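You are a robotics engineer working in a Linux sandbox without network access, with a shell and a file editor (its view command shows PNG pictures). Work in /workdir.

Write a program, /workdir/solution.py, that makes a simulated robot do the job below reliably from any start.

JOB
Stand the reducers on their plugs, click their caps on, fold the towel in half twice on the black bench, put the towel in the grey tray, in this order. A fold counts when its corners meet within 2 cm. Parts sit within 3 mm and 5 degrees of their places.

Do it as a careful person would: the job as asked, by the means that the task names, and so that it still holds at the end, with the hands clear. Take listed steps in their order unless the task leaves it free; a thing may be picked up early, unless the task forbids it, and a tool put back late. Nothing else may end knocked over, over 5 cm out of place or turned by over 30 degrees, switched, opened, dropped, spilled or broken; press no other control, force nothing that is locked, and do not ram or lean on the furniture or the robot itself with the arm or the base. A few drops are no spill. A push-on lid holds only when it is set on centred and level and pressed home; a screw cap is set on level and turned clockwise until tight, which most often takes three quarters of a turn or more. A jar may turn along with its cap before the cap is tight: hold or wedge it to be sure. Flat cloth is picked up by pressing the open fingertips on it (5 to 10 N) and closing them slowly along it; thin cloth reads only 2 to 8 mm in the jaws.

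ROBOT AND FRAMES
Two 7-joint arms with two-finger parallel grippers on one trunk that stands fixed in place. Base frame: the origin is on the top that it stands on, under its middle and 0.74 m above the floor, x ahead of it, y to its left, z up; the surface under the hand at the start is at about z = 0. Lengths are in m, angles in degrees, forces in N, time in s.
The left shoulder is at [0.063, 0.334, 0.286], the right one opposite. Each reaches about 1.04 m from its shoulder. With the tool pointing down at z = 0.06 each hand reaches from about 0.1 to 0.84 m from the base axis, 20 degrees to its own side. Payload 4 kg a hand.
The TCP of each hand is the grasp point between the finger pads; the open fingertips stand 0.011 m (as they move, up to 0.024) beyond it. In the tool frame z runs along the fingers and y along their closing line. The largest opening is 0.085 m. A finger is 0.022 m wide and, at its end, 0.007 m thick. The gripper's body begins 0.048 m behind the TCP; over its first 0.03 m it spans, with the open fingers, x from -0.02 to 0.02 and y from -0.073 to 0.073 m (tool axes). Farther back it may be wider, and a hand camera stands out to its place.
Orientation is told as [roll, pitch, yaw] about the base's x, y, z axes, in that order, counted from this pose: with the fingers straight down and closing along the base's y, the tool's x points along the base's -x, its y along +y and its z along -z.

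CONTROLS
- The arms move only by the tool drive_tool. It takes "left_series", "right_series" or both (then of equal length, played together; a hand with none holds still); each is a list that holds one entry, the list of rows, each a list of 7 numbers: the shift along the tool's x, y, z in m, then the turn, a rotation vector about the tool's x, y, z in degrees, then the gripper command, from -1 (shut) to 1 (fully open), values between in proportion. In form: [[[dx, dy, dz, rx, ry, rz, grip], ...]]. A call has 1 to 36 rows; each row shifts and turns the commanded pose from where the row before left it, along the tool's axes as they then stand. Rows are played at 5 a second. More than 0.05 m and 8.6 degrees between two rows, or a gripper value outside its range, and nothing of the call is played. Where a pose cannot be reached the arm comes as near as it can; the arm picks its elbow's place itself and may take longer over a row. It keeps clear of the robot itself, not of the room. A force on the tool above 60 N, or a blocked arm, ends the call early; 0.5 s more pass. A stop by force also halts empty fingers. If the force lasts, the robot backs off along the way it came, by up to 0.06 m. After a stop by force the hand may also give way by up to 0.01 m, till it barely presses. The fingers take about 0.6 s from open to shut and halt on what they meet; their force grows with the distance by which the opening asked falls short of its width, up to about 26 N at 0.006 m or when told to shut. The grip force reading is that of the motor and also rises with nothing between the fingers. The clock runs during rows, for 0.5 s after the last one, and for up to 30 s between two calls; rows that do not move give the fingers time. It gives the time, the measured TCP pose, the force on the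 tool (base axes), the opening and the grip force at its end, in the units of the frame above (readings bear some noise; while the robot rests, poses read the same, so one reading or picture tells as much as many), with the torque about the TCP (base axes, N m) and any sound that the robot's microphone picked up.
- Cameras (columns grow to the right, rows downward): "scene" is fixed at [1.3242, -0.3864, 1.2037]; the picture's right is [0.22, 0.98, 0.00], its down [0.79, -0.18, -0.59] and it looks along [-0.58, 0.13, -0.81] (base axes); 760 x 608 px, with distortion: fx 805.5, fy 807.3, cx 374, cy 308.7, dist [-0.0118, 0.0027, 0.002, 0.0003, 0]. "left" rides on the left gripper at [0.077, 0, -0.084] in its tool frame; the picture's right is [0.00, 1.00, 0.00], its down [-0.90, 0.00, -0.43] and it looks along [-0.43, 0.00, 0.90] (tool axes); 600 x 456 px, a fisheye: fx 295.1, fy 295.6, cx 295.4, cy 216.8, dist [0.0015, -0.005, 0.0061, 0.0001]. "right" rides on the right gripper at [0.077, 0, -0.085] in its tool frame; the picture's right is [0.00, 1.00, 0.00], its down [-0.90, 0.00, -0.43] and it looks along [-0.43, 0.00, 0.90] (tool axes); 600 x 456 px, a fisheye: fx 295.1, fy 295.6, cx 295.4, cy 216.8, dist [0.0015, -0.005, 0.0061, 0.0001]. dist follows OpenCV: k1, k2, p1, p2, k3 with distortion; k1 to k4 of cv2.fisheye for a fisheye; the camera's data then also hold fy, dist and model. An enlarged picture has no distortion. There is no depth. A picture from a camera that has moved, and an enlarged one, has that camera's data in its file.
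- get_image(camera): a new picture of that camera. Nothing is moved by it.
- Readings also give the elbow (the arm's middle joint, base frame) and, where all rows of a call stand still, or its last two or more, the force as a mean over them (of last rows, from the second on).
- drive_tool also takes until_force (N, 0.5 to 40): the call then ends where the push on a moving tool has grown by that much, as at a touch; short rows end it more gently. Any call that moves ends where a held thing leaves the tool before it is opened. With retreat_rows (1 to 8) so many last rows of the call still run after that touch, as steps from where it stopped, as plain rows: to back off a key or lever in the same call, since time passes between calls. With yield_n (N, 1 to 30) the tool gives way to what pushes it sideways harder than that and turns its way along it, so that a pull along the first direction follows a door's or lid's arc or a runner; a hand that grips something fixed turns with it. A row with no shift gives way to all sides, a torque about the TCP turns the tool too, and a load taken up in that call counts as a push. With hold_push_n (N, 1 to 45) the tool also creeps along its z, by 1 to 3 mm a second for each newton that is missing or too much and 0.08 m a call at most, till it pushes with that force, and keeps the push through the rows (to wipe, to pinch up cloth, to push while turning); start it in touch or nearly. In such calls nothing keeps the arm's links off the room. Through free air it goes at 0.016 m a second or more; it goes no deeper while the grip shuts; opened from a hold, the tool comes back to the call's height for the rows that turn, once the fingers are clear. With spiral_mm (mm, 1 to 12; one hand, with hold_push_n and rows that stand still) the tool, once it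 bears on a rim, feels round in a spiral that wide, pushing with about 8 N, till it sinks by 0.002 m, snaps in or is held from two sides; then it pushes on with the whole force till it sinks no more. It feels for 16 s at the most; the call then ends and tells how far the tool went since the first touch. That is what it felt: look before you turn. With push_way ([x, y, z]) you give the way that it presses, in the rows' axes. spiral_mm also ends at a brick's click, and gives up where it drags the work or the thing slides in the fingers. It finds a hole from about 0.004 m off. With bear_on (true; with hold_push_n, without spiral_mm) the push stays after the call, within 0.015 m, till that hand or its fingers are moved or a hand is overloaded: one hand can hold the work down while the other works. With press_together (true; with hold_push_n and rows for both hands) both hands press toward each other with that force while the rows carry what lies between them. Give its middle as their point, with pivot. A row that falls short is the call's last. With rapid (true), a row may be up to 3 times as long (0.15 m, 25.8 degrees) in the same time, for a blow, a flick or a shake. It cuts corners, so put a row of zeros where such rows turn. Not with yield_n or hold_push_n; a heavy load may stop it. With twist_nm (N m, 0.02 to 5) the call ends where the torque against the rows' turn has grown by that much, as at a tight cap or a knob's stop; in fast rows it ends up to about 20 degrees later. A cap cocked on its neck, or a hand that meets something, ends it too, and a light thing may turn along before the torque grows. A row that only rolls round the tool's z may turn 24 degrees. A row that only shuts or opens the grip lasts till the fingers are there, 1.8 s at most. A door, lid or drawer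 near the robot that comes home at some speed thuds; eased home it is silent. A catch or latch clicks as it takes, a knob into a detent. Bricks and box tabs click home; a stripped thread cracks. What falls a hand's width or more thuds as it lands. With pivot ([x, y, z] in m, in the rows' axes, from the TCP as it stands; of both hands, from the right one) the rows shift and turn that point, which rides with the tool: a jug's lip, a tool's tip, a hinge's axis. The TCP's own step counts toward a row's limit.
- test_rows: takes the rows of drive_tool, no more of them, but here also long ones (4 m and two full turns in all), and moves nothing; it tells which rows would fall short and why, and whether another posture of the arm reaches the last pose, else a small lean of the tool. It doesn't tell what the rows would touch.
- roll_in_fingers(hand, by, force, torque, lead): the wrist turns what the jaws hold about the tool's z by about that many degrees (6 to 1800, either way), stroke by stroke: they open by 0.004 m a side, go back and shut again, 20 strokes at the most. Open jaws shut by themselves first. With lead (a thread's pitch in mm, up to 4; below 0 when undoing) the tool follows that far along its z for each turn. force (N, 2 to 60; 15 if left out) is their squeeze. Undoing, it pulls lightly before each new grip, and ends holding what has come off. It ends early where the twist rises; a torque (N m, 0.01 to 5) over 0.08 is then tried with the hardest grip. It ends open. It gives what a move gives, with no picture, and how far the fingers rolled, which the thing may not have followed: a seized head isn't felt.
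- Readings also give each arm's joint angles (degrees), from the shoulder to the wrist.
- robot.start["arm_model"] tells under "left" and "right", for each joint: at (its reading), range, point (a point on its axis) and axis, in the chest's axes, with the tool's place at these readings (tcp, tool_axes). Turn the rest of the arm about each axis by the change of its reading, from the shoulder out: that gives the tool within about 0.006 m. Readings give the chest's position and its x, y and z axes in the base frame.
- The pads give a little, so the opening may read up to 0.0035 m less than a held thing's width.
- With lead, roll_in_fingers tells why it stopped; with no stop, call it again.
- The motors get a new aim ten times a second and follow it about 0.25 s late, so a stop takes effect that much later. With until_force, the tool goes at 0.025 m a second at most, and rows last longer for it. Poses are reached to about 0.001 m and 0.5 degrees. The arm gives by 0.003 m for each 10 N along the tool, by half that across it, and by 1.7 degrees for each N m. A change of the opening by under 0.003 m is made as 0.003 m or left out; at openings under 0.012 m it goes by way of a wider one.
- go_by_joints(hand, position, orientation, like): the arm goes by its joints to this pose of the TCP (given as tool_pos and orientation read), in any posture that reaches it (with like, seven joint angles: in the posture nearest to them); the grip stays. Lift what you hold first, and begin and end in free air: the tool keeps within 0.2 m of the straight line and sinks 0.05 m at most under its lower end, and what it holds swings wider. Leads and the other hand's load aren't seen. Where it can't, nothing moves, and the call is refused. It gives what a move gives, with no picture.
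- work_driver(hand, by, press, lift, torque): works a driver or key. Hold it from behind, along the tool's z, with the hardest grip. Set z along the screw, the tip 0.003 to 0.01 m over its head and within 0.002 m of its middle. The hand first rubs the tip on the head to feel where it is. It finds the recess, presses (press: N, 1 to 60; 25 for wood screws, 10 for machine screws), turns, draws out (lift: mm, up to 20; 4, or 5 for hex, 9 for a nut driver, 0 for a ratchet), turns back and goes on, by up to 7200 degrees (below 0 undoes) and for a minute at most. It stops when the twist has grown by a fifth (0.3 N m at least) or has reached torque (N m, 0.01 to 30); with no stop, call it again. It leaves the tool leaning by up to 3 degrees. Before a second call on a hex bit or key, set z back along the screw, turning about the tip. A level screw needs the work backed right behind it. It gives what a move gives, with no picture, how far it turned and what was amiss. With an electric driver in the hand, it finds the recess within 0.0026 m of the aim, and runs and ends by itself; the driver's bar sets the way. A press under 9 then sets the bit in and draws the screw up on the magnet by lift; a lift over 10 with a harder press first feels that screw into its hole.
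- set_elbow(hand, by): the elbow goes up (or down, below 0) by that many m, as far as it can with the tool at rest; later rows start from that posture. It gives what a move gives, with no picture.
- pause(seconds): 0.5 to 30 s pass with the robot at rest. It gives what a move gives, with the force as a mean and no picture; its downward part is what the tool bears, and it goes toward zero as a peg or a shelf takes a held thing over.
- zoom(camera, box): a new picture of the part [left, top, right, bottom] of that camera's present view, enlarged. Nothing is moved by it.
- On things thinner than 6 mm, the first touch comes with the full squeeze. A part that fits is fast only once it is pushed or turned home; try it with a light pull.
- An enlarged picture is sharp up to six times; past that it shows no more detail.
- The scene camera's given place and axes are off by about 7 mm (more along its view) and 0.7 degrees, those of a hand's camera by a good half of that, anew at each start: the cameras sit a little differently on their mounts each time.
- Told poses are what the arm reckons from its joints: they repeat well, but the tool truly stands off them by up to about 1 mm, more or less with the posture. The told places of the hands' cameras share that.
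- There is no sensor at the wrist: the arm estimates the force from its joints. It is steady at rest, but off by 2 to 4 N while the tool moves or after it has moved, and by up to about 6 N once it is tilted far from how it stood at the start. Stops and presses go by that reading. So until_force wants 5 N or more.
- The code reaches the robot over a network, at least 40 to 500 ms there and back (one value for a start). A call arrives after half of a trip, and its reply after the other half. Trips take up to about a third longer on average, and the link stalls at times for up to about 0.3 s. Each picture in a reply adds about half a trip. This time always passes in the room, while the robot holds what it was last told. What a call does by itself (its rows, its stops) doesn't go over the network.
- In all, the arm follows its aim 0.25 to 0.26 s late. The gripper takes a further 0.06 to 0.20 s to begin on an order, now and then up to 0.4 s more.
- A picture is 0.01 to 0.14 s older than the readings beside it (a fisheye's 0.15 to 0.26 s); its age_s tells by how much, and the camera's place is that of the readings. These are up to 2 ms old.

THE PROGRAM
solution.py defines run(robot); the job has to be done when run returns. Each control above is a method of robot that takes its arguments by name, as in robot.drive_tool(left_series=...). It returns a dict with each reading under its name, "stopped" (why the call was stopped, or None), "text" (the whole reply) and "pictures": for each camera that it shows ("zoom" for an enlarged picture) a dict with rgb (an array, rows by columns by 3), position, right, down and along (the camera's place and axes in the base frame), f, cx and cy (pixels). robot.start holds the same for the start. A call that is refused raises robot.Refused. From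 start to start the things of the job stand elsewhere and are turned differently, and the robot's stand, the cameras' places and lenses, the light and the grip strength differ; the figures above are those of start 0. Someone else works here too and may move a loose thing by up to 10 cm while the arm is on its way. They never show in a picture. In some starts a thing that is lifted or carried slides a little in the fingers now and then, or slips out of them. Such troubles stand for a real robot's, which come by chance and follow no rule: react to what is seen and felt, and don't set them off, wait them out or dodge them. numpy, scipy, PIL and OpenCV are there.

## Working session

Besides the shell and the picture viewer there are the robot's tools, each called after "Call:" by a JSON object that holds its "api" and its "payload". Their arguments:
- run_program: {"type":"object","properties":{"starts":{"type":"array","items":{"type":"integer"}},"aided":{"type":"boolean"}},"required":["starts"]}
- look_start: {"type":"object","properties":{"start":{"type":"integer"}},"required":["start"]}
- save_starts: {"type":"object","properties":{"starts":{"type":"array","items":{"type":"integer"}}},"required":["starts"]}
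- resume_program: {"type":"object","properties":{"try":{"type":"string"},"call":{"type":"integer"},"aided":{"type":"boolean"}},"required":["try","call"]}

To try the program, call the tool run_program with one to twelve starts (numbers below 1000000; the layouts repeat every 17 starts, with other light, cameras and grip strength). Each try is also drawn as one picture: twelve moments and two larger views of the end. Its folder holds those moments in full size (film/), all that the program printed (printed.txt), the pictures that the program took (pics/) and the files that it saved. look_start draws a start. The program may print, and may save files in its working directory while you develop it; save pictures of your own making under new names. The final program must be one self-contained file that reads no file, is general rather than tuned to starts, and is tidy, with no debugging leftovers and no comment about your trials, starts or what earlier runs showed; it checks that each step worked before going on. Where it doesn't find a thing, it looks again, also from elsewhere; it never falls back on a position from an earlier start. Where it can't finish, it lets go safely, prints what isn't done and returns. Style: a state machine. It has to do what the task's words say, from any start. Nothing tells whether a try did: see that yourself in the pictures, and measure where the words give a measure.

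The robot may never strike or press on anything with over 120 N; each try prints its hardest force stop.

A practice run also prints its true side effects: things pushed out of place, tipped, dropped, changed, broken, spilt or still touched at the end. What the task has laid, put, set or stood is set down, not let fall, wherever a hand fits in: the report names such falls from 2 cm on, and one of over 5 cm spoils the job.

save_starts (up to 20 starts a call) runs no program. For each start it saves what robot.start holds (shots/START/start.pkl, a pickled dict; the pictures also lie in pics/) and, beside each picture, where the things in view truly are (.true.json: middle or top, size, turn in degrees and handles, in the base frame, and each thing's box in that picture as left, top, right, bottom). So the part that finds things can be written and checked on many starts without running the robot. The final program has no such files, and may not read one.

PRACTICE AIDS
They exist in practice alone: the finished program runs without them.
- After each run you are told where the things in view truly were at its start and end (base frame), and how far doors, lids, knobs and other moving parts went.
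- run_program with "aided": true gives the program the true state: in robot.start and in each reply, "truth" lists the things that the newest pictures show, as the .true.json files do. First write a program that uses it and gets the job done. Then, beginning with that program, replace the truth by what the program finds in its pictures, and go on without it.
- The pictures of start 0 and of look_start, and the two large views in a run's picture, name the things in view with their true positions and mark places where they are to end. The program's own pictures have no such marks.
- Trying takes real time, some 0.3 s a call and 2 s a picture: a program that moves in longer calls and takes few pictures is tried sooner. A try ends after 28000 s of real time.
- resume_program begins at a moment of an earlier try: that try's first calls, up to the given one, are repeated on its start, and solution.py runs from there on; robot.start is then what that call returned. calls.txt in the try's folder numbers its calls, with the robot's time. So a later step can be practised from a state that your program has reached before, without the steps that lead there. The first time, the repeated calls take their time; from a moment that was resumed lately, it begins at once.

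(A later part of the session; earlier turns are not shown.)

```bash
cd /workdir; cat dev/src/50_towel.py dev/src/25_cloth.py
```

```text
# ---------------------------------------------------------------- working the towel

SIDES = {"left": 1.0, "right": -1.0}
BACK_TO_BACK = {"left": 180.0, "right": 0.0}
CLOSE = 0.2
BITE = 0.033
HELD_WIDTH = 0.0004


@dataclass
class Pinch:
    """Where the fingertips gather cloth, the direction in which they close, and their opening before and after.

    The hand drifts by so much along that direction while they close.
    """
    place: np.ndarray
    closing: float
    opening: float = 0.044
    gathered: float = 0.013
    level: float = 0.002
    force: float = 6.0
    drift: float = 0.0

    @classmethod
    def at_tip(cls, tip):
        """One finger stays put on the cloth while the other sweeps the tip against it."""
        thick = tip.flaw > 1.5
        return cls(tip.place + (BITE - 0.022) * tip.inward, bearing(tip.inward), gathered=0.012 * thick, level=0.006, drift=0.022 - 0.006 * thick)

    @property
    def end(self):
        return self.place + self.drift * heading(self.closing)


@dataclass
class Drape:
    """Cloth between two hands: their gap, and its corners once it is laid, ahead of and beside their middle."""
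    gap: float
    corners: np.ndarray
    to_fold: bool = False

    @classmethod
    def of(cls, gap, hang, lead, front, back, to_fold=False):
        return cls(gap, np.array([[-hang, -back / 2], [lead, -front / 2], [lead, front / 2], [-hang, back / 2]]), to_fold)

    @property
    def hang(self):
        return -self.corners[0, 0]


def border(corners, count=6):
    """Points along the sides of a polygon, and its middle."""
    return np.concatenate([*np.linspace(corners, np.roll(corners, -1, 0), count, endpoint=False), [corners.mean(0)]])


def fold_pinches(corners, insets=(0.011, 0.011), **how):
    """The pinches at the middles of a rectangle's long sides, by which it is lifted to fold it."""
    corners = long_side_first(corners)
    middles = (corners[[0, 2]] + corners[[1, 3]]) / 2
    line = unit(middles[1] - middles[0])
    return [Pinch(middles[0] + insets[0] * line, bearing(line) + 90, **how), Pinch(middles[1] - insets[1] * line, bearing(line) + 90, **how)]


class Cloth:
    """Takes, carries and lays cloth with one hand or two."""

    def __init__(self, body, room):
        self.body, self.room = body, room
        self.hands = []
        self.turns = {}
        between = np.arange(*sorted(in_frame(room.brink, thing)[0] for thing in (room.plate, room.tray)), 0.015)
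        places = on_bench(room.brink, grid(between, np.arange(0.015, 0.5, 0.015)).reshape(-1, 2))
        self.places = places[room.clearance(places) > 0.01]
        widest = between[room.clearance(on_bench(room.brink, grid(between, [0.26])[:, 0])).argmax()]
        self.home = np.r_[on_bench(room.brink, [widest, 0.13]), wrap(room.brink[2])]

    # ------------------------------------------------------------ planning

    def pinch_poses(self, hand, pinch, other, yaws=None):
        """The easiest pose for the pinch at each yaw, by default with the camera to either side, and its strain."""
        middle = self.body.middle_yaw(hand, pinch.place)
        options = grid(yaws or middle + (pinch.closing - 90 - middle) % 180 + [-180, 0], np.arange(-36.0, 37.0, 4.0))
        heights = pinch.level + 0.011 * np.sin(np.radians(np.abs(options[..., 1])))
        poses = np.concatenate([at_height(np.broadcast_to(pinch.place, options.shape), heights), options, 0 * options[..., :1]], -1)
        poses = advanced(poses, -tip_reach(pinch.opening))
        strains = self.room.strain(hand, poses, pinch.opening, other=other) + np.abs(options[..., 1]) / 4
        return [(row[strain.argmin()], strain.min()) for row, strain in zip(poses, strains)]

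    def pair_options(self, pinches):
        """The ways to make two pinches at once, the easiest first: strain, and for each hand its pinch and pose."""
        room, found = self.room, []
        for shared in (dict(zip(HANDS, pinches)), dict(zip(HANDS, pinches[::-1]))):
            line = shared["left"].place - shared["right"].place
            angle, width = self.pair_angle(line), shared["left"].opening
            choices = [self.pinch_poses(hand, shared[hand], room.park_pose(fellow(hand)), [angle + BACK_TO_BACK[hand]] if norm(line) < CLOSE else None)
                       for hand in HANDS]
            for (left, left_strain), (right, right_strain) in itertools.product(*choices):
                poses = {"left": left, "right": right}
                gap = room.gaps("left", np.array([left, shifted(left, [0, 0, 0.06])]), width, other=right)[0].min()
                crowded = max(min(room.gaps("left", left, width, other=room.park_pose("right"))[0], 0.02) - gap, 0.0)
                strain = left_strain + right_strain + 400 * crowded + 100 * (gap < 0) + ((angle - self.home[2]) / 70) ** 4
                for hand in HANDS:
                    strain += ((poses[hand][3] + self.home[2] - angle - self.body.middle_yaw(hand, self.home)) / 150) ** 8
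                found.append((strain, shared, poses))
        return sorted(found, key=lambda option: option[0])

    def rough_strain(self, left, right):
        """A quick guess at the strain of pinching at these places."""
        strain, angle = 0.0, self.pair_angle(left - right)
        for hand, places in zip(HANDS, (left, right)):
            wound = (angle + BACK_TO_BACK[hand] - self.body.middle_yaw(hand, places)) * (norm(left - right) < CLOSE)
            strain += np.abs(self.body.tilt(hand, at_height(places, 0.05))) / 4 + (wound / 145) ** 8 + 100 * (np.abs(wound) > 190)
        return strain + ((angle - self.home[2]) / 70) ** 4

    def pair_angle(self, line):
        """The direction of a line from the right hand to the left, within half a turn of the bench's edge."""
        return self.home[2] + wrap(bearing(line) - self.home[2])

    def turns_of(self, poses):
        """Each hand's yaw against the line between the hands."""
        tips = {hand: advanced(poses[hand], tip_reach(0.0)) for hand in HANDS}
        return {hand: poses[hand][3] - self.pair_angle(tips["left"] - tips["right"]) for hand in HANDS}

    def pair_tips(self, spans, hand):
        """A hand's fingertips for spans, which are [x, y, z, angle, gap] of the line between the two hands."""
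        return at_height(spans[..., :2] + SIDES[hand] * spans[..., 4:] / 2 * heading(spans[..., 3]), spans[..., 2])

    def pair_poses(self, spans, turns):
        return {hand: self.body.holding_poses(hand, self.pair_tips(spans, hand), spans[..., 3] + turns[hand]) for hand in HANDS}

    def lay_spans(self, ends, sense, drape, drag):
        """The spans of lays that end at these [x, y, way]; sense is 1 where the left hand is to the right of the way."""
        hang = drape.hang
        steps = np.array([(hang + drag + 0.02, hang + 0.03), (hang + drag - 0.03, hang - 0.02), (0.02 + drag / 2, 0.03), (0.0, 0.008)])
        spans = np.zeros((len(ends), len(steps), 5))
        spans[..., :2] = on_bench(ends[:, None], steps[:, :1] * [-1, 0])
        spans[..., 2], spans[..., 3], spans[..., 4] = steps[:, 1], ends[:, 2:] - 90 * sense, drape.gap
        return spans

    def edge_spans(self, ends, drape):
        """The spans of lays that draw the hanging cloth in over the bench's front edge."""
        spans = self.lay_spans(ends, 1, drape, 0.0)
        spans[:, :2, :2] = on_bench(ends, (in_frame(self.room.brink, ends)[:, 1:] + 0.04) * [-1, 0])[:, None]
        spans[:, 1:3, 2] = 0.012
        return spans

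    def plan_lay(self, drape, turns, senses, drag=0.04, over_edge=False):
        """The strain, the end [x, y, way] and the spans of the easiest lay."""
        body, room = self.body, self.room
        rim = border(drape.corners)
        swept = np.linspace(drape.corners[0], drape.corners[3], 6) - [drag + 0.02, 0]
        pinches = fold_pinches(drape.corners) if drape.to_fold else []
        found = []
        for sense, turn in itertools.product(senses, [0.0] if over_edge else np.arange(-90.0, 91.0, 7.5)):
            ends = np.c_[self.places, np.full(len(self.places), self.home[2] + turn + 90 * sense)]
            clear = room.clearance(on_bench(ends[:, None], rim)).min(1)
            roomy = np.argsort(norm(ends[:, :2] - self.home[:2]) - 20 * np.minimum(clear, 0.04))[:200]
            ends, clear = ends[roomy], clear[roomy]
            spans = self.edge_spans(ends, drape) if over_edge else self.lay_spans(ends, sense, drape, drag)
            behind = room.clearance(on_bench(ends[:, None], swept), overhang=0.03).min(1)
            cost = 60 * np.maximum(0.05 - clear, 0) + 400 * np.maximum(0.015 - clear, 0) + 150 * np.maximum(0.01 - behind, 0) * (not over_edge)
            cost += 3 * norm(ends[:, :2] - self.home[:2]) + (turn / 80) ** 2
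            for hand in HANDS:
                tips = self.pair_tips(spans, hand)
                wound = np.abs(spans[..., 3] + turns[hand] - body.middle_yaw(hand, tips)).max(1)
                balls, radii, _ = room.balls(hand, body.holding_poses(hand, tips[:, -1], spans[:, -1, 3] + turns[hand]), 0.03)
                crowded = np.maximum(0.03 - (room.to_leaflet(balls) - radii).min(1), 0)
                cost += (np.abs(body.tilt(hand, tips)).max(1) / 25) ** 3 + (wound / 140) ** 8 + 400 * crowded
            if pinches:
                first, second = (on_bench(ends, pinch.place) for pinch in pinches)
                cost += np.minimum(self.rough_strain(first, second), self.rough_strain(second, first)) / 2
            found.append((cost.min(), ends[cost.argmin()], spans[cost.argmin()]))
        best = None
        for cost, end, spans in sorted(found, key=lambda lay: lay[0])[:10]:
            if best and best[0] < cost:
                break
            poses = self.pair_poses(np.r_[spans, spans[1:3].mean(0, keepdims=True)], turns)
            for hand in HANDS:
                gap, slack = room.gaps(hand, poses[hand], 0.03, other=poses[fellow(hand)])
                cost += 400 * max(0.015 - gap.min(), 0) + 100 * (min(gap.min(), slack.min()) < 0)
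            if pinches:
                cost += self.pair_options(fold_pinches(on_bench(end, drape.corners)))[0][0] / 2
            if best is None or cost < best[0]:
                best = cost, end, spans
        return best

    # ------------------------------------------------------------ doing

    def held_by(self):
        return [hand for hand in self.hands if self.body.width(hand) > HELD_WIDTH]

    def check_hold(self):
        if self.held_by() != self.hands:
            raise Trouble("the towel has slipped out of the fingers")

    def hover(self, pinches, poses):
        for hand in sorted(poses, reverse=True):
            self.room.travel(hand, shifted(poses[hand], [0, 0, 0.07]), 0.13, pinches[hand].opening)

    def pinch(self, pinches, poses):
        """Gather cloth under the fingertips, squeeze it and lift it a little; returns the hands that have it."""
        body, force = self.body, min(pinches[hand].force for hand in poses)
        body.move({hand: shifted(pose, [0, 0, 0.018]) for hand, pose in poses.items()}, speed=0.15)
        body.move(poses, speed=0.06)
        body.stay(poses, 4, hold_push_n=force)
        dbg('  pressed', *[x for h in poses for x in (h[0], body.pose(h), body.force(h))])
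        body.move({hand: shifted(body.pose(hand), pinches[hand].end - pinches[hand].place) for hand in poses},
                  openings={hand: pinches[hand].gathered for hand in poses}, least=5, hold_push_n=force, rest=0)
        if any(pinches[hand].gathered for hand in poses):
            body.move({hand: shifted(body.pose(hand), [0, 0, 0.005]) for hand in poses}, rest=0)
            body.grip({hand: 0.0 for hand in poses}, rest=0)
        body.move({hand: shifted(body.pose(hand), [0, 0, 0.012]) for hand in poses}, speed=0.1, rest=0)
        got = [hand for hand in poses if body.width(hand) > HELD_WIDTH]
        dbg('  pinched', got, [body.width(h) * 1e3 for h in poses])
        self.hands = [hand for hand in HANDS if hand in self.hands + got]
        if len(self.hands) == 2:
            self.turns = self.turns_of({hand: body.pose(hand) for hand in HANDS})
        return got

    def span(self):
        left, right = (self.body.tips(hand) for hand in HANDS)
        return np.r_[(left + right) / 2, self.pair_angle(left - right), norm((left - right)[:2])]

    def carry(self, spans, speed=0.12, **options):
        """Take the line between the two hands through these spans."""
        track = [self.span()]
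        for span in np.atleast_2d(spans):
            step = span - track[-1]
            length = norm(step[:3]) + abs(np.radians(step[3]) * span[4] / 2) + abs(step[4]) / 2
            track += list(np.linspace(track[-1], span, 1 + max(1, int(np.ceil(length / (0.2 * speed)))))[1:])
        stopped = self.body.move(self.pair_poses(np.array(track[1:]), self.turns), speed=1.5 * speed, **options)
        dbg('  carried', self.span(), 'miss', (self.span() - track[-1]) * [1e3, 1e3, 1e3, 1, 1e3], [self.body.width(h) * 1e3 for h in HANDS], stopped)
        self.check_hold()
        return stopped

    def draw(self, hand, tips, yaws, speed=0.12):
        """Take one hand's fingertips through these points, at these yaws."""
        track = [np.r_[self.body.tips(hand), self.body.pose(hand)[3]]]
        for goal in np.c_[tips, yaws]:
            length = max(norm(goal[:3] - track[-1][:3]) / (0.2 * speed), abs(goal[3] - track[-1][3]) / 7, 1)
            track += list(np.linspace(track[-1], goal, 1 + int(np.ceil(length)))[1:])
        track = np.array(track[1:])
        stopped = self.body.move({hand: self.body.holding_poses(hand, track[:, :3], track[:, 3])}, speed=1.5 * speed)
        dbg('  drawn', self.body.pose(hand), 'miss', (self.body.tips(hand) - track[-1, :3]) * 1e3, self.body.width(hand) * 1e3, stopped)
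        self.check_hold()

    def lay(self, spans, speed):
        """Lift the cloth until it hangs, take it to the first of these spans, and lay it along the others."""
        span = self.span()
        self.carry([np.r_[span[:2], 0.8 * spans[0, 2], span[3], spans[0, 4]], spans[0]], speed=0.14, rest=4)
        dbg_cloth(self.body, 'hang')
        self.carry(spans[1:], speed=speed)
        dbg_cloth(self.body, 'laid')

    def release(self, hands, opening=0.03):
        body, self.hands = self.body, [hand for hand in self.hands if hand not in hands]
        body.grip({hand: opening for hand in hands})
        body.move({hand: [shifted(body.pose(hand), [0, 0, rise]) for rise in (0.03, 0.1)] for hand in hands}, speed=0.14, rest=0)
# ---------------------------------------------------------------- the towel's outline

@dataclass
class Tip:
    """A point at which the towel's outline turns; its flaw is small where it looks like a flat corner."""
    place: np.ndarray
    inward: np.ndarray
    flaw: float


def fit_line(points):
    """A point and the direction of the line through these points."""
    line = cv2.fitLine(np.float32(points) * 1000, cv2.DIST_HUBER, 1.0, 0.01, 0.01).ravel().astype(float)
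    return line[2:] / 1000, line[:2] * np.sign(line[:2] @ (points[-1] - points[0]))


def crossing(first, second):
    (a, along_a), (b, along_b) = first, second
    slant = along_a @ across(along_b)
    return a + along_a * ((b - a) @ across(along_b)) / (slant if abs(slant) > 0.05 else 0.05)


def long_side_first(corners):
    sides = norm(np.roll(corners, -1, 0) - corners)
    return np.roll(corners, -int(sides[1::2].sum() > sides[::2].sum()), 0)


class Outline:
    """The towel as a picture shows it from above: points round it, counterclockwise and one STEP apart."""
    STEP = 0.002

    def __init__(self, view, points, hidden):
        self.view, self.points, self.hidden = view, points, hidden
        self.area = cv2.contourArea(np.float32(points))
        self.middle = (points.min(0) + points.max(0)) / 2

    @classmethod
    def find(cls, view, level=0.003):
        green = view.colours["green"]
        excess = cv2.GaussianBlur((green * (view.bright + 15)).astype(np.float32), (0, 0), 0.5)
        share = excess / np.maximum(cv2.dilate(excess, np.ones((5, 5), np.uint8)), 4.0)
        plan = Plan((-0.15, -0.95), (1.0, 0.45), 0.001)
        green, share, clear = plan.lay(view, level, green, share, view.clear)
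        cloth = cv2.morphologyEx(np.uint8((green > 0.045) & (share > 0.45) & (clear > 0.99)), cv2.MORPH_CLOSE, np.ones((5, 5), np.uint8))
        labels, count = ndimage.label(cloth)
        sure = np.bincount(labels[green > 0.12], minlength=count + 2)[1:]
        if sure.max() * plan.step ** 2 < 0.002:
            return None
        border = max(cv2.findContours(np.uint8(labels == 1 + sure.argmax()), cv2.RETR_EXTERNAL, cv2.CHAIN_APPROX_NONE)[0], key=len)
        border = ndimage.gaussian_filter1d(plan.place(border[:, 0, ::-1]), 1.5, axis=0, mode="wrap")
        if cv2.contourArea(np.float32(border), oriented=True) < 0:
            border = border[::-1]
        length = np.r_[0, np.cumsum(norm(np.diff(border, axis=0)))]
        points = np.stack([np.interp(np.arange(0, length[-1], cls.STEP), length, axis) for axis in border.T], -1)
        return cls(view, points, plan.read(cv2.erode(clear, np.ones((9, 9), np.uint8)), points) < 0.99)

    def stretch(self, index, near, far):
        """The points from near to far along the outline from this one; backward where these are negative."""
        steps = np.arange(round(abs(near) / self.STEP), round(abs(far) / self.STEP) + 1)
        return self.points[(index + int(np.sign(far)) * steps) % len(self.points)]

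    def covers(self, places):
        """How far inside the outline these places lie."""
        border = np.float32(self.points * 1000)
        return np.array([cv2.pointPolygonTest(border, (1000 * x, 1000 * y), True) for x, y in np.reshape(places, (-1, 2))]) / 1000

    def tips(self):
        """The outline's tips, the most corner-like first."""
        span = int(0.024 / self.STEP)
        ahead, behind = (unit(np.roll(self.points, shift, 0) - self.points) for shift in (-span, span))
        angle = (bearing(behind) - bearing(ahead)) % 360
        tips = []
        for index in np.flatnonzero((angle < 140) & (angle <= ndimage.minimum_filter1d(angle, 2 * span, mode="wrap")) & ~self.hidden):
            sides = [self.stretch(index, 0.008, far) for far in (0.05, -0.05)]
            lines = [fit_line(side) for side in sides]
            bent = max(np.abs((side - point) @ across(along)).max() for side, (point, along) in zip(sides, lines))
            square = abs((bearing(lines[1][1]) - bearing(lines[0][1])) % 360 - 90)
            blunt = norm(crossing(*lines) - self.points[index])
            flaw = square / 15 + bent / 0.004 + max(blunt - 0.003, 0) / 0.006
            tips.append(Tip(self.points[index], unit(ahead[index] + behind[index]), float(flaw)))
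        return sorted(tips, key=lambda tip: tip.flaw)

    def quadrangle(self):
        """The corners of the quadrangle that the outline follows, with a long side first, and how far its sides stray from it."""
        corners = cv2.boxPoints(cv2.minAreaRect(np.float32(self.points * 1000))).astype(float) / 1000
        for _ in range(2):
            ends = np.sort(norm(self.points - corners[:, None]).argmin(1))
            lengths = (np.roll(ends, -1) - ends) % len(self.points) * self.STEP
            sides = [self.stretch(end, min(0.026, length / 3), max(length - 0.026, 2 * length / 3, self.STEP)) for end, length in zip(ends, lengths)]
            lines = [fit_line(side) for side in sides]
            corners = np.array([crossing(lines[k - 1], lines[k]) for k in range(4)])
        stray = max(np.abs((side - point) @ across(along)).max() for side, (point, along) in zip(sides, lines))
        return long_side_first(corners), stray
```

```bash
cd /workdir; cat dev/src/60_fold.py
```

```text
SHAPES = (np.array([0.393, 0.2935]), np.array([0.294, 0.196]), np.array([0.198, 0.151]))


class Folder:
    """Spreads the towel, folds it and draws it into the tray."""

    def __init__(self, body, room):
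        self.body, self.room = body, room
        self.cloth = Cloth(body, room)
        self.outline = None
        self.expected = on_bench(self.cloth.home, 0.12 * SQUARE + [0.0, 0.14])
        self.folds = 0
        self.laid_by = np.zeros((0, 2))

    # ------------------------------------------------------------ seeing it

    def look(self, hand, spare):
        """The towel's outline, seen from above where it is expected, with so much to spare."""
        places = self.expected + 1.4 * spare * unit(self.expected - self.expected.mean(0))
        return Outline.find(self.room.look_over(hand, places), 0.002 + 0.0015 * self.folds)

    def survey(self):
        """Look at the whole towel, with both hands off it."""
        self.room.park("left")
        for spare in (0.025, 0.04, 0.06, 0.12):
            outline = self.look("right", spare)
            seen = outline or Outline.find(self.body.view("scene"))
            if seen is not None:
                points = seen.points + 0.05 * seen.hidden[:, None] * unit(seen.points - seen.middle)
                self.expected = points[(points @ ring(12).T).argmax(0)]
            if outline is not None and not outline.hidden.any():
                break
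        if outline is None:
            raise Trouble("the towel is nowhere to be seen")
        self.outline = outline
        dbg_cloth(self.body, 'survey')
        dbg_outline(outline)

    def misfit(self):
        """By how much the outline's sides differ from those that the towel should have by now, and how blunt each corner is."""
        corners, stray = self.outline.quadrangle()
        sides = norm(np.roll(corners, -1, 0) - corners) - np.tile(SHAPES[self.folds], 2)
        diagonals = norm(corners[:2] - corners[2:])
        blunt = -self.outline.covers(corners)
        dbg('  shape', self.folds, 'sides', sides * 1e3, 'skew', (diagonals[0] - diagonals[1]) * 1e3, 'stray', stray * 1e3, 'blunt', blunt * 1e3, corners)
        return max(stray, np.abs(sides).max() / 1.5, abs(diagonals[0] - diagonals[1]) / 2), blunt

    def in_tray(self):
        return np.abs(in_frame(self.room.tray, self.outline.points)).max() < TRAY_HALF

    def check_unmoved(self, hand, pinch):
        """See from the hand that hovers over a pinch that the towel still lies as it did."""
        seen = Outline.find(self.body.view(hand), 0.002 + 0.0015 * self.folds)
        if seen is not None:
            heaped = not self.folds and self.outline.area < 0.8 * SHAPES[0].prod()
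            near = seen.points[~seen.hidden & (norm(seen.points - pinch.place) < (0.03 if heaped else 0.2))][::3]
            beyond = np.percentile(-self.outline.covers(near), 75) if len(near) else 0.0
            dbg('  unmoved?', hand, beyond * 1e3, seen.covers(pinch.end)[0] * 1e3, len(near))
            if beyond < (0.02 if heaped else 0.012) and seen.covers(pinch.end)[0] > 0.0:
                return
        raise Trouble("the towel is no longer where it was")

    # ------------------------------------------------------------ taking and laying it

    def take(self, pinches, poses):
        """Make these pinches; a hand that gets no cloth tries again, wider and farther in."""
        body, cloth = self.body, self.cloth
        cloth.hover(pinches, poses)
        for hand in poses:
            self.check_unmoved(hand, pinches[hand])
        for _ in range(3):
            got = cloth.pinch(pinches, poses)
            for hand in poses:
                dbg_cloth(self.body, 'pinch', hand)
            poses = {hand: pose for hand, pose in poses.items() if hand not in got}
            if not poses:
                return
            for hand in poses:
                pinch = pinches[hand]
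                inward = heading(pinch.closing) if pinch.drift else unit(self.outline.middle - pinch.place)
                pinch.opening += 0.008
                pinch.drift += 0.004 * bool(pinch.drift)
                poses[hand] = shifted(poses[hand], 0.003 * inward)
            body.move({hand: shifted(pose, [0, 0, 0.03]) for hand, pose in poses.items()}, openings={hand: pinches[hand].opening for hand in poses})
        raise Trouble("the fingers get no hold of the towel")

    def lay(self, drape, senses, over_edge=False):
        cloth = self.cloth
        cost, end, spans = cloth.plan_lay(drape, cloth.turns, senses, over_edge=over_edge)
        dbg('  lay', cost, end, drape.gap)
        self.expected = on_bench(end, drape.corners)
        self.laid_by = np.array([cloth.pair_tips(spans[-1], hand)[:2] for hand in HANDS])
        cloth.lay(spans, 0.08 if over_edge else 0.1)

    def put_down(self):
        """Lay whatever the hands still hold of the towel on the bench, and let it go."""
        cloth = self.cloth
        cloth.hands = cloth.held_by()
        for hand in HANDS:
            if hand not in cloth.hands[-1:]:
                cloth.release([hand], 0.05)
                self.room.park(hand)
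        for hand in cloth.hands:
            if self.body.tips(hand)[2] > 0.03 or self.room.clearance(self.body.tips(hand)[:2]) < 0.0:
                self.draw_out(hand, 0.012)
            cloth.release([hand], 0.05)

    # ------------------------------------------------------------ spreading it

    def take_tip(self, hands, worth):
        """Pinch the outline's best tip with one of these hands; returns that hand."""
        body, cloth = self.body, self.cloth
        options = []
        for tip, hand in itertools.product(self.outline.tips(), hands):
            other = body.pose(fellow(hand)) if cloth.hands else self.room.park_pose(fellow(hand))
            options += [(strain / 3 - worth(tip, hand, pose), tip, hand, pose)
                        for pose, strain in cloth.pinch_poses(hand, Pinch.at_tip(tip), other) if strain < 100]
        if not options:
            raise Trouble("no tip of the towel can be reached")
        cost, tip, hand, pose = min(options, key=lambda option: option[0])
        dbg('  tip', hand, tip.place, tip.flaw, cost, pose)
        if not cloth.hands:
            self.room.park(fellow(hand))
        self.take({hand: Pinch.at_tip(tip)}, {hand: pose})
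        return hand

    def draw_out(self, hand, height):
        """Let the towel hang from this hand and lay it out lengthwise; the hand ends at this height, still holding it."""
        body, cloth, home = self.body, self.cloth, self.cloth.home
        self.room.park(fellow(hand))
        way = SIDES[hand] * heading(home[2])
        start = home[:2] - way * min((0.13, 0.08, 0.03), key=lambda back: max(body.tilt(hand, at_height(home[:2] - back * way, 0.47)), 40) - back)
        yaws = home[2] + 90.0 + 180.0 * np.arange(-2, 3)
        yaw = yaws[np.abs(yaws - body.middle_yaw(hand, home)).argmin()]
        cloth.draw(hand, [at_height((body.tips(hand)[:2] + start) / 2, 0.3), at_height(start, 0.47)], [yaw, yaw], speed=0.15)
        dbg_cloth(body, 'hung')
        cloth.draw(hand, [at_height(start + (0.4 if height > 0.08 else 0.3) * way, height)], [yaw])
        self.expected = start + 0.1 * way + (SQUARE * [0.17, 0.11]) @ np.array([way, across(way)])

    def look_while_holding(self, holder):
        self.outline = self.look(fellow(holder), 0.02)
        if self.outline is None:
            raise Trouble("the towel isn't seen")
        dbg_cloth(self.body, 'held')
        dbg_outline(self.outline)

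    def take_any_tip(self):
        """Take the heap by a tip that stands out of it; returns the hand that has it."""
        return self.take_tip(HANDS, lambda tip, hand, pose: norm(tip.place - self.outline.middle) / 0.04 - min(tip.flaw, 4.0))

    def take_far_end(self, holder):
        """With the free hand, take the end of the drawn-out towel that is farthest from the other, which is a corner."""
        def worth(tip, hand, pose):
            wound = pose[3] - self.body.middle_yaw(hand, self.cloth.home)
            return norm(tip.place - self.body.tips(holder)[:2]) / 0.015 - min(tip.flaw, 4.0) - (wound / 120) ** 4

        self.look_while_holding(holder)
        self.take_tip([fellow(holder)], worth)

    def lay_by_diagonal(self):
        """Lay the towel down by the two far ends that the hands hold, so that its other corners show."""
        gap = min(self.cloth.span()[4] + 0.04, 0.42)
        self.lay(Drape.of(gap, 0.25, 0.02, gap + 0.05, 0.22), [-1])

    def edge_doubt(self, first, second):
        """How unlike the ends of one edge these tips are, with the towel to the left of the way from the first to the second."""
        chord = second.place - first.place
        short = SHAPES[0] - norm(chord)
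        slants = np.abs(wrap(bearing([first.inward, second.inward]) - bearing(chord) - [45, 135]))
        return np.where(short > 0, short / 0.015, -short / 0.006).min() + np.sum(np.minimum([first.flaw, second.flaw], 3.0) + (slants / 18) ** 2)

    def plan_edge(self, first, second, poses, flip=False):
        """The strain, the drape and the sense of a lay by the edge between these tips, which the hands pinch at these poses."""
        chord = second.place - first.place
        width, length = SHAPES[0][::1 if norm(chord) > 0.33 else -1]
        lead = BITE / np.sqrt(2)
        drape = Drape.of(min(width, norm(chord) + 0.012) - 2 * lead, length - lead - 0.004, lead, width, width, to_fold=True)
        sense = np.sign((poses["right"] - poses["left"])[:2] @ chord) * (-1 if flip else 1)
        return self.cloth.plan_lay(drape, self.cloth.turns_of(poses), [sense])[0], drape, sense

    def take_neighbour(self, holder):
        """With the free hand, take a corner next to the one that the other holds; returns the drape and the sense of their lay."""
        body, cloth, hand = self.body, self.cloth, fellow(holder)
        self.look_while_holding(holder)
        held, plans = body.tips(holder)[:2], []
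        for tip, side in itertools.product(self.outline.tips(), (1, -1)):
            inward = heading(bearing(tip.place - held) + 49 * side)
            ends = (Tip(held - BITE * inward, inward, 0.0), tip)[::side]
            doubt = self.edge_doubt(*ends)
            for pose, strain in cloth.pinch_poses(hand, Pinch.at_tip(tip), body.pose(holder)) if doubt < 4.5 else ():
                if strain < 100:
                    lay, drape, sense = self.plan_edge(*ends, {holder: body.pose(holder), hand: pose})
                    dbg('  neighbour', tip.place, norm(ends[0].place - ends[1].place), 'doubt', doubt, 'strain', strain, 'lay', lay, sense)
                    plans.append((doubt + (strain + lay) / 4, tip, pose, drape, sense))
        if not plans or min(plan[0] for plan in plans) > 24:
            return None
        _, tip, pose, drape, sense = min(plans, key=lambda plan: plan[0])
        self.take({hand: Pinch.at_tip(tip)}, {hand: pose})
        return drape, sense

    def take_edge(self, flip, shun):
        """Take the towel by the best of its edges; returns the drape and the sense of the lay. Tips that it was last laid by count shun against."""
        edges = [(self.edge_doubt(*ends), ends) for ends in itertools.permutations(self.outline.tips(), 2)]
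        edges = [(doubt + shun * sum(np.any(norm(self.laid_by - tip.place) < 0.06) for tip in ends), ends) for doubt, ends in edges if doubt < 6.5]
        best = 24.0, None
        for doubt, ends in sorted(edges, key=lambda edge: edge[0])[:4]:
            for strain, pinches, poses in self.cloth.pair_options([Pinch.at_tip(tip) for tip in ends])[:3]:
                if doubt + strain / 4 < best[0]:
                    lay, drape, sense = self.plan_edge(*ends, poses, flip)
                    dbg('  edge', ends[0].place, ends[1].place, norm(ends[0].place - ends[1].place), 'doubt', doubt, 'strain', strain, 'lay', lay, sense)
                    if doubt + (strain + lay) / 4 < best[0]:
                        best = doubt + (strain + lay) / 4, (pinches, poses, drape, sense)
        if best[1] is None:
            return None
        self.take(*best[1][:2])
        return best[1][2:]

    # ------------------------------------------------------------ folding it

    def smooth(self, which):
        """Stroke these corners of the towel outward, just over the cloth, and press them flat."""
        body, room, strokes = self.body, self.room, []
        corners, level = self.long_middles(), 0.002 + 0.002 * 2 ** self.folds
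        for k in which:
            inward = unit(unit(corners[k - 1] - corners[k]) + unit(corners[(k + 1) % 4] - corners[k]))
            press = Pinch(corners[k] + 0.01 * inward, bearing(inward), opening=0.0, level=level)
            options = [(strain, hand, pose) for hand in HANDS for pose, strain in self.cloth.pinch_poses(hand, press, room.park_pose(fellow(hand)))]
            strain, hand, pose = min(options, key=lambda option: option[0] + 6 * (option[1] == "left"))
            dbg('  stroke', k, hand, strain, pose)
            if strain < 100:
                strokes.append((hand, shifted(pose, 0.055 * inward), pose))
        for hand, start, end in sorted(strokes, key=lambda stroke: stroke[0], reverse=True):
            room.park(fellow(hand))
            room.travel(hand, shifted(start, [0, 0, 0.03]), 0.07, 0.0)
            body.move({hand: [start, end]}, speed=0.06, rest=0)
            body.push_down(hand, 8.0, 4)
            body.lift(hand, 0.04)
        dbg_cloth(body, 'smoothed')

    def long_middles(self):
        """The outline's corners, so ordered that the first side is the long one nearest to the last fold."""
        corners = self.outline.quadrangle()[0]
        near, far = (norm(corners[k:k + 2].mean(0) - self.laid_by.mean(0)) for k in (0, 2)) if self.folds else (0, 1)
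        return np.roll(corners, 2 * int(far < near), 0)

    def fold(self):
        """Lift the towel by the middles of its long sides, so that its halves hang together, and lay it down."""
        cloth, second = self.cloth, self.folds == 1
        corners = self.long_middles()
        pinches = fold_pinches(corners, (0.012, 0.017), opening=0.052, gathered=0.014) if second else fold_pinches(corners)
        length, width = SHAPES[self.folds]
        lead = 0.026 if second else 0.018
        drape = Drape.of(norm(pinches[0].place - pinches[1].place) + (0.0 if second else 0.002), length / 2 - lead, lead, width, width, to_fold=not second)
        plans = []
        for strain, shared, poses in cloth.pair_options(pinches)[:3]:
            if not plans or strain < min(plans)[0]:
                cost, end, spans = cloth.plan_lay(drape, cloth.turns_of(poses), [1] if second else [1, -1], over_edge=second)
                plans.append((strain + cost, np.sign(wrap(end[2] - spans[0, 3])), shared, poses))
        cost, sense, shared, poses = min(plans, key=lambda plan: plan[0])
        dbg('  fold', [p[0] for p in plans], sense, poses['left'], poses['right'])
        if not second:
            lag = -sense * 0.002 * across(unit(shared["left"].place - shared["right"].place))
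            poses = {hand: shifted(pose, lag) for hand, pose in poses.items()}
        self.take(shared, poses)
        self.lay(drape, [sense], over_edge=second)
        cloth.release(HANDS, 0.04 if second else 0.03)
        self.folds += 1

    # ------------------------------------------------------------ putting it away

    def route(self, start, way):
        """[x, y, z, direction] of the grip that draws the folded towel from here to the tray, over its rim and into it."""
        tray = self.room.tray[:2]
        middle = on_bench(start, [-0.063, 0.0])
        shares = np.linspace(0.0, 1.0, 9)
        ways = start[2] + np.minimum(1.4 * shares, 1.0) * wrap(way - start[2])
        places = middle + shares[:, None] * (tray - 0.24 * heading(way) - middle) + 0.063 * heading(ways)
        steps = np.array([(-0.14, 0.05), (-0.05, 0.05), (0.03, 0.035), (0.068, 0.014)])
        return np.r_[np.c_[places, np.full(len(places), 0.015), ways],
                     np.c_[tray + steps[:, :1] * heading(way), steps[:, 1], np.full(len(steps), ways[-1])]]

    def stow(self):
        """Take the folded towel by its thick edge and draw it into the tray."""
        body, room, cloth = self.body, self.room, self.cloth
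        corners = self.long_middles()
        outward = -across(unit(corners[1] - corners[0]))
        start = np.r_[corners[:2].mean(0) - 0.012 * outward, bearing(outward)]
        pinch = Pinch(start[:2], start[2], opening=0.05, gathered=0.018, level=0.005, force=5.0)
        rim = border(Drape.of(0.0, 0.14, 0.012, 0.2, 0.2).corners)
        plans = []
        for hand in HANDS:
            away = room.park_pose(fellow(hand))
            for (pose, strain), way in itertools.product(cloth.pinch_poses(hand, pinch, away), room.tray[2] + np.arange(0, 360, 90)):
                route = self.route(start, way)
                clear = room.clearance(on_bench(route[:9, None, [0, 1, 3]], rim)).min()
                route[:, 3] += pose[3] - start[2]
                poses = body.holding_poses(hand, route[:, :3], route[:, 3])
                cost = strain + room.strain(hand, poses, 0.04, other=away).max() + norm(poses[:, 4:]).max() / 4 + 600 * max(0.02 - clear, 0)
                plans.append((cost + abs(wrap(way - start[2])) / 90, hand, pose, route))
        cost, hand, pose, route = min(plans, key=lambda plan: plan[0])
        dbg('  stow', sorted(p[0] for p in plans)[:3], hand, pose, route[-1])
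        room.park(fellow(hand))
        self.take({hand: pinch}, {hand: pose})
        cloth.draw(hand, route[:9, :3], route[:9, 3], speed=0.08)
        dbg_cloth(body, 'lined')
        cloth.draw(hand, route[9:, :3], route[9:, 3], speed=0.08)
        cloth.release([hand], 0.04)
        self.expected = on_bench(room.tray, TRAY_HALF * SQUARE)
```

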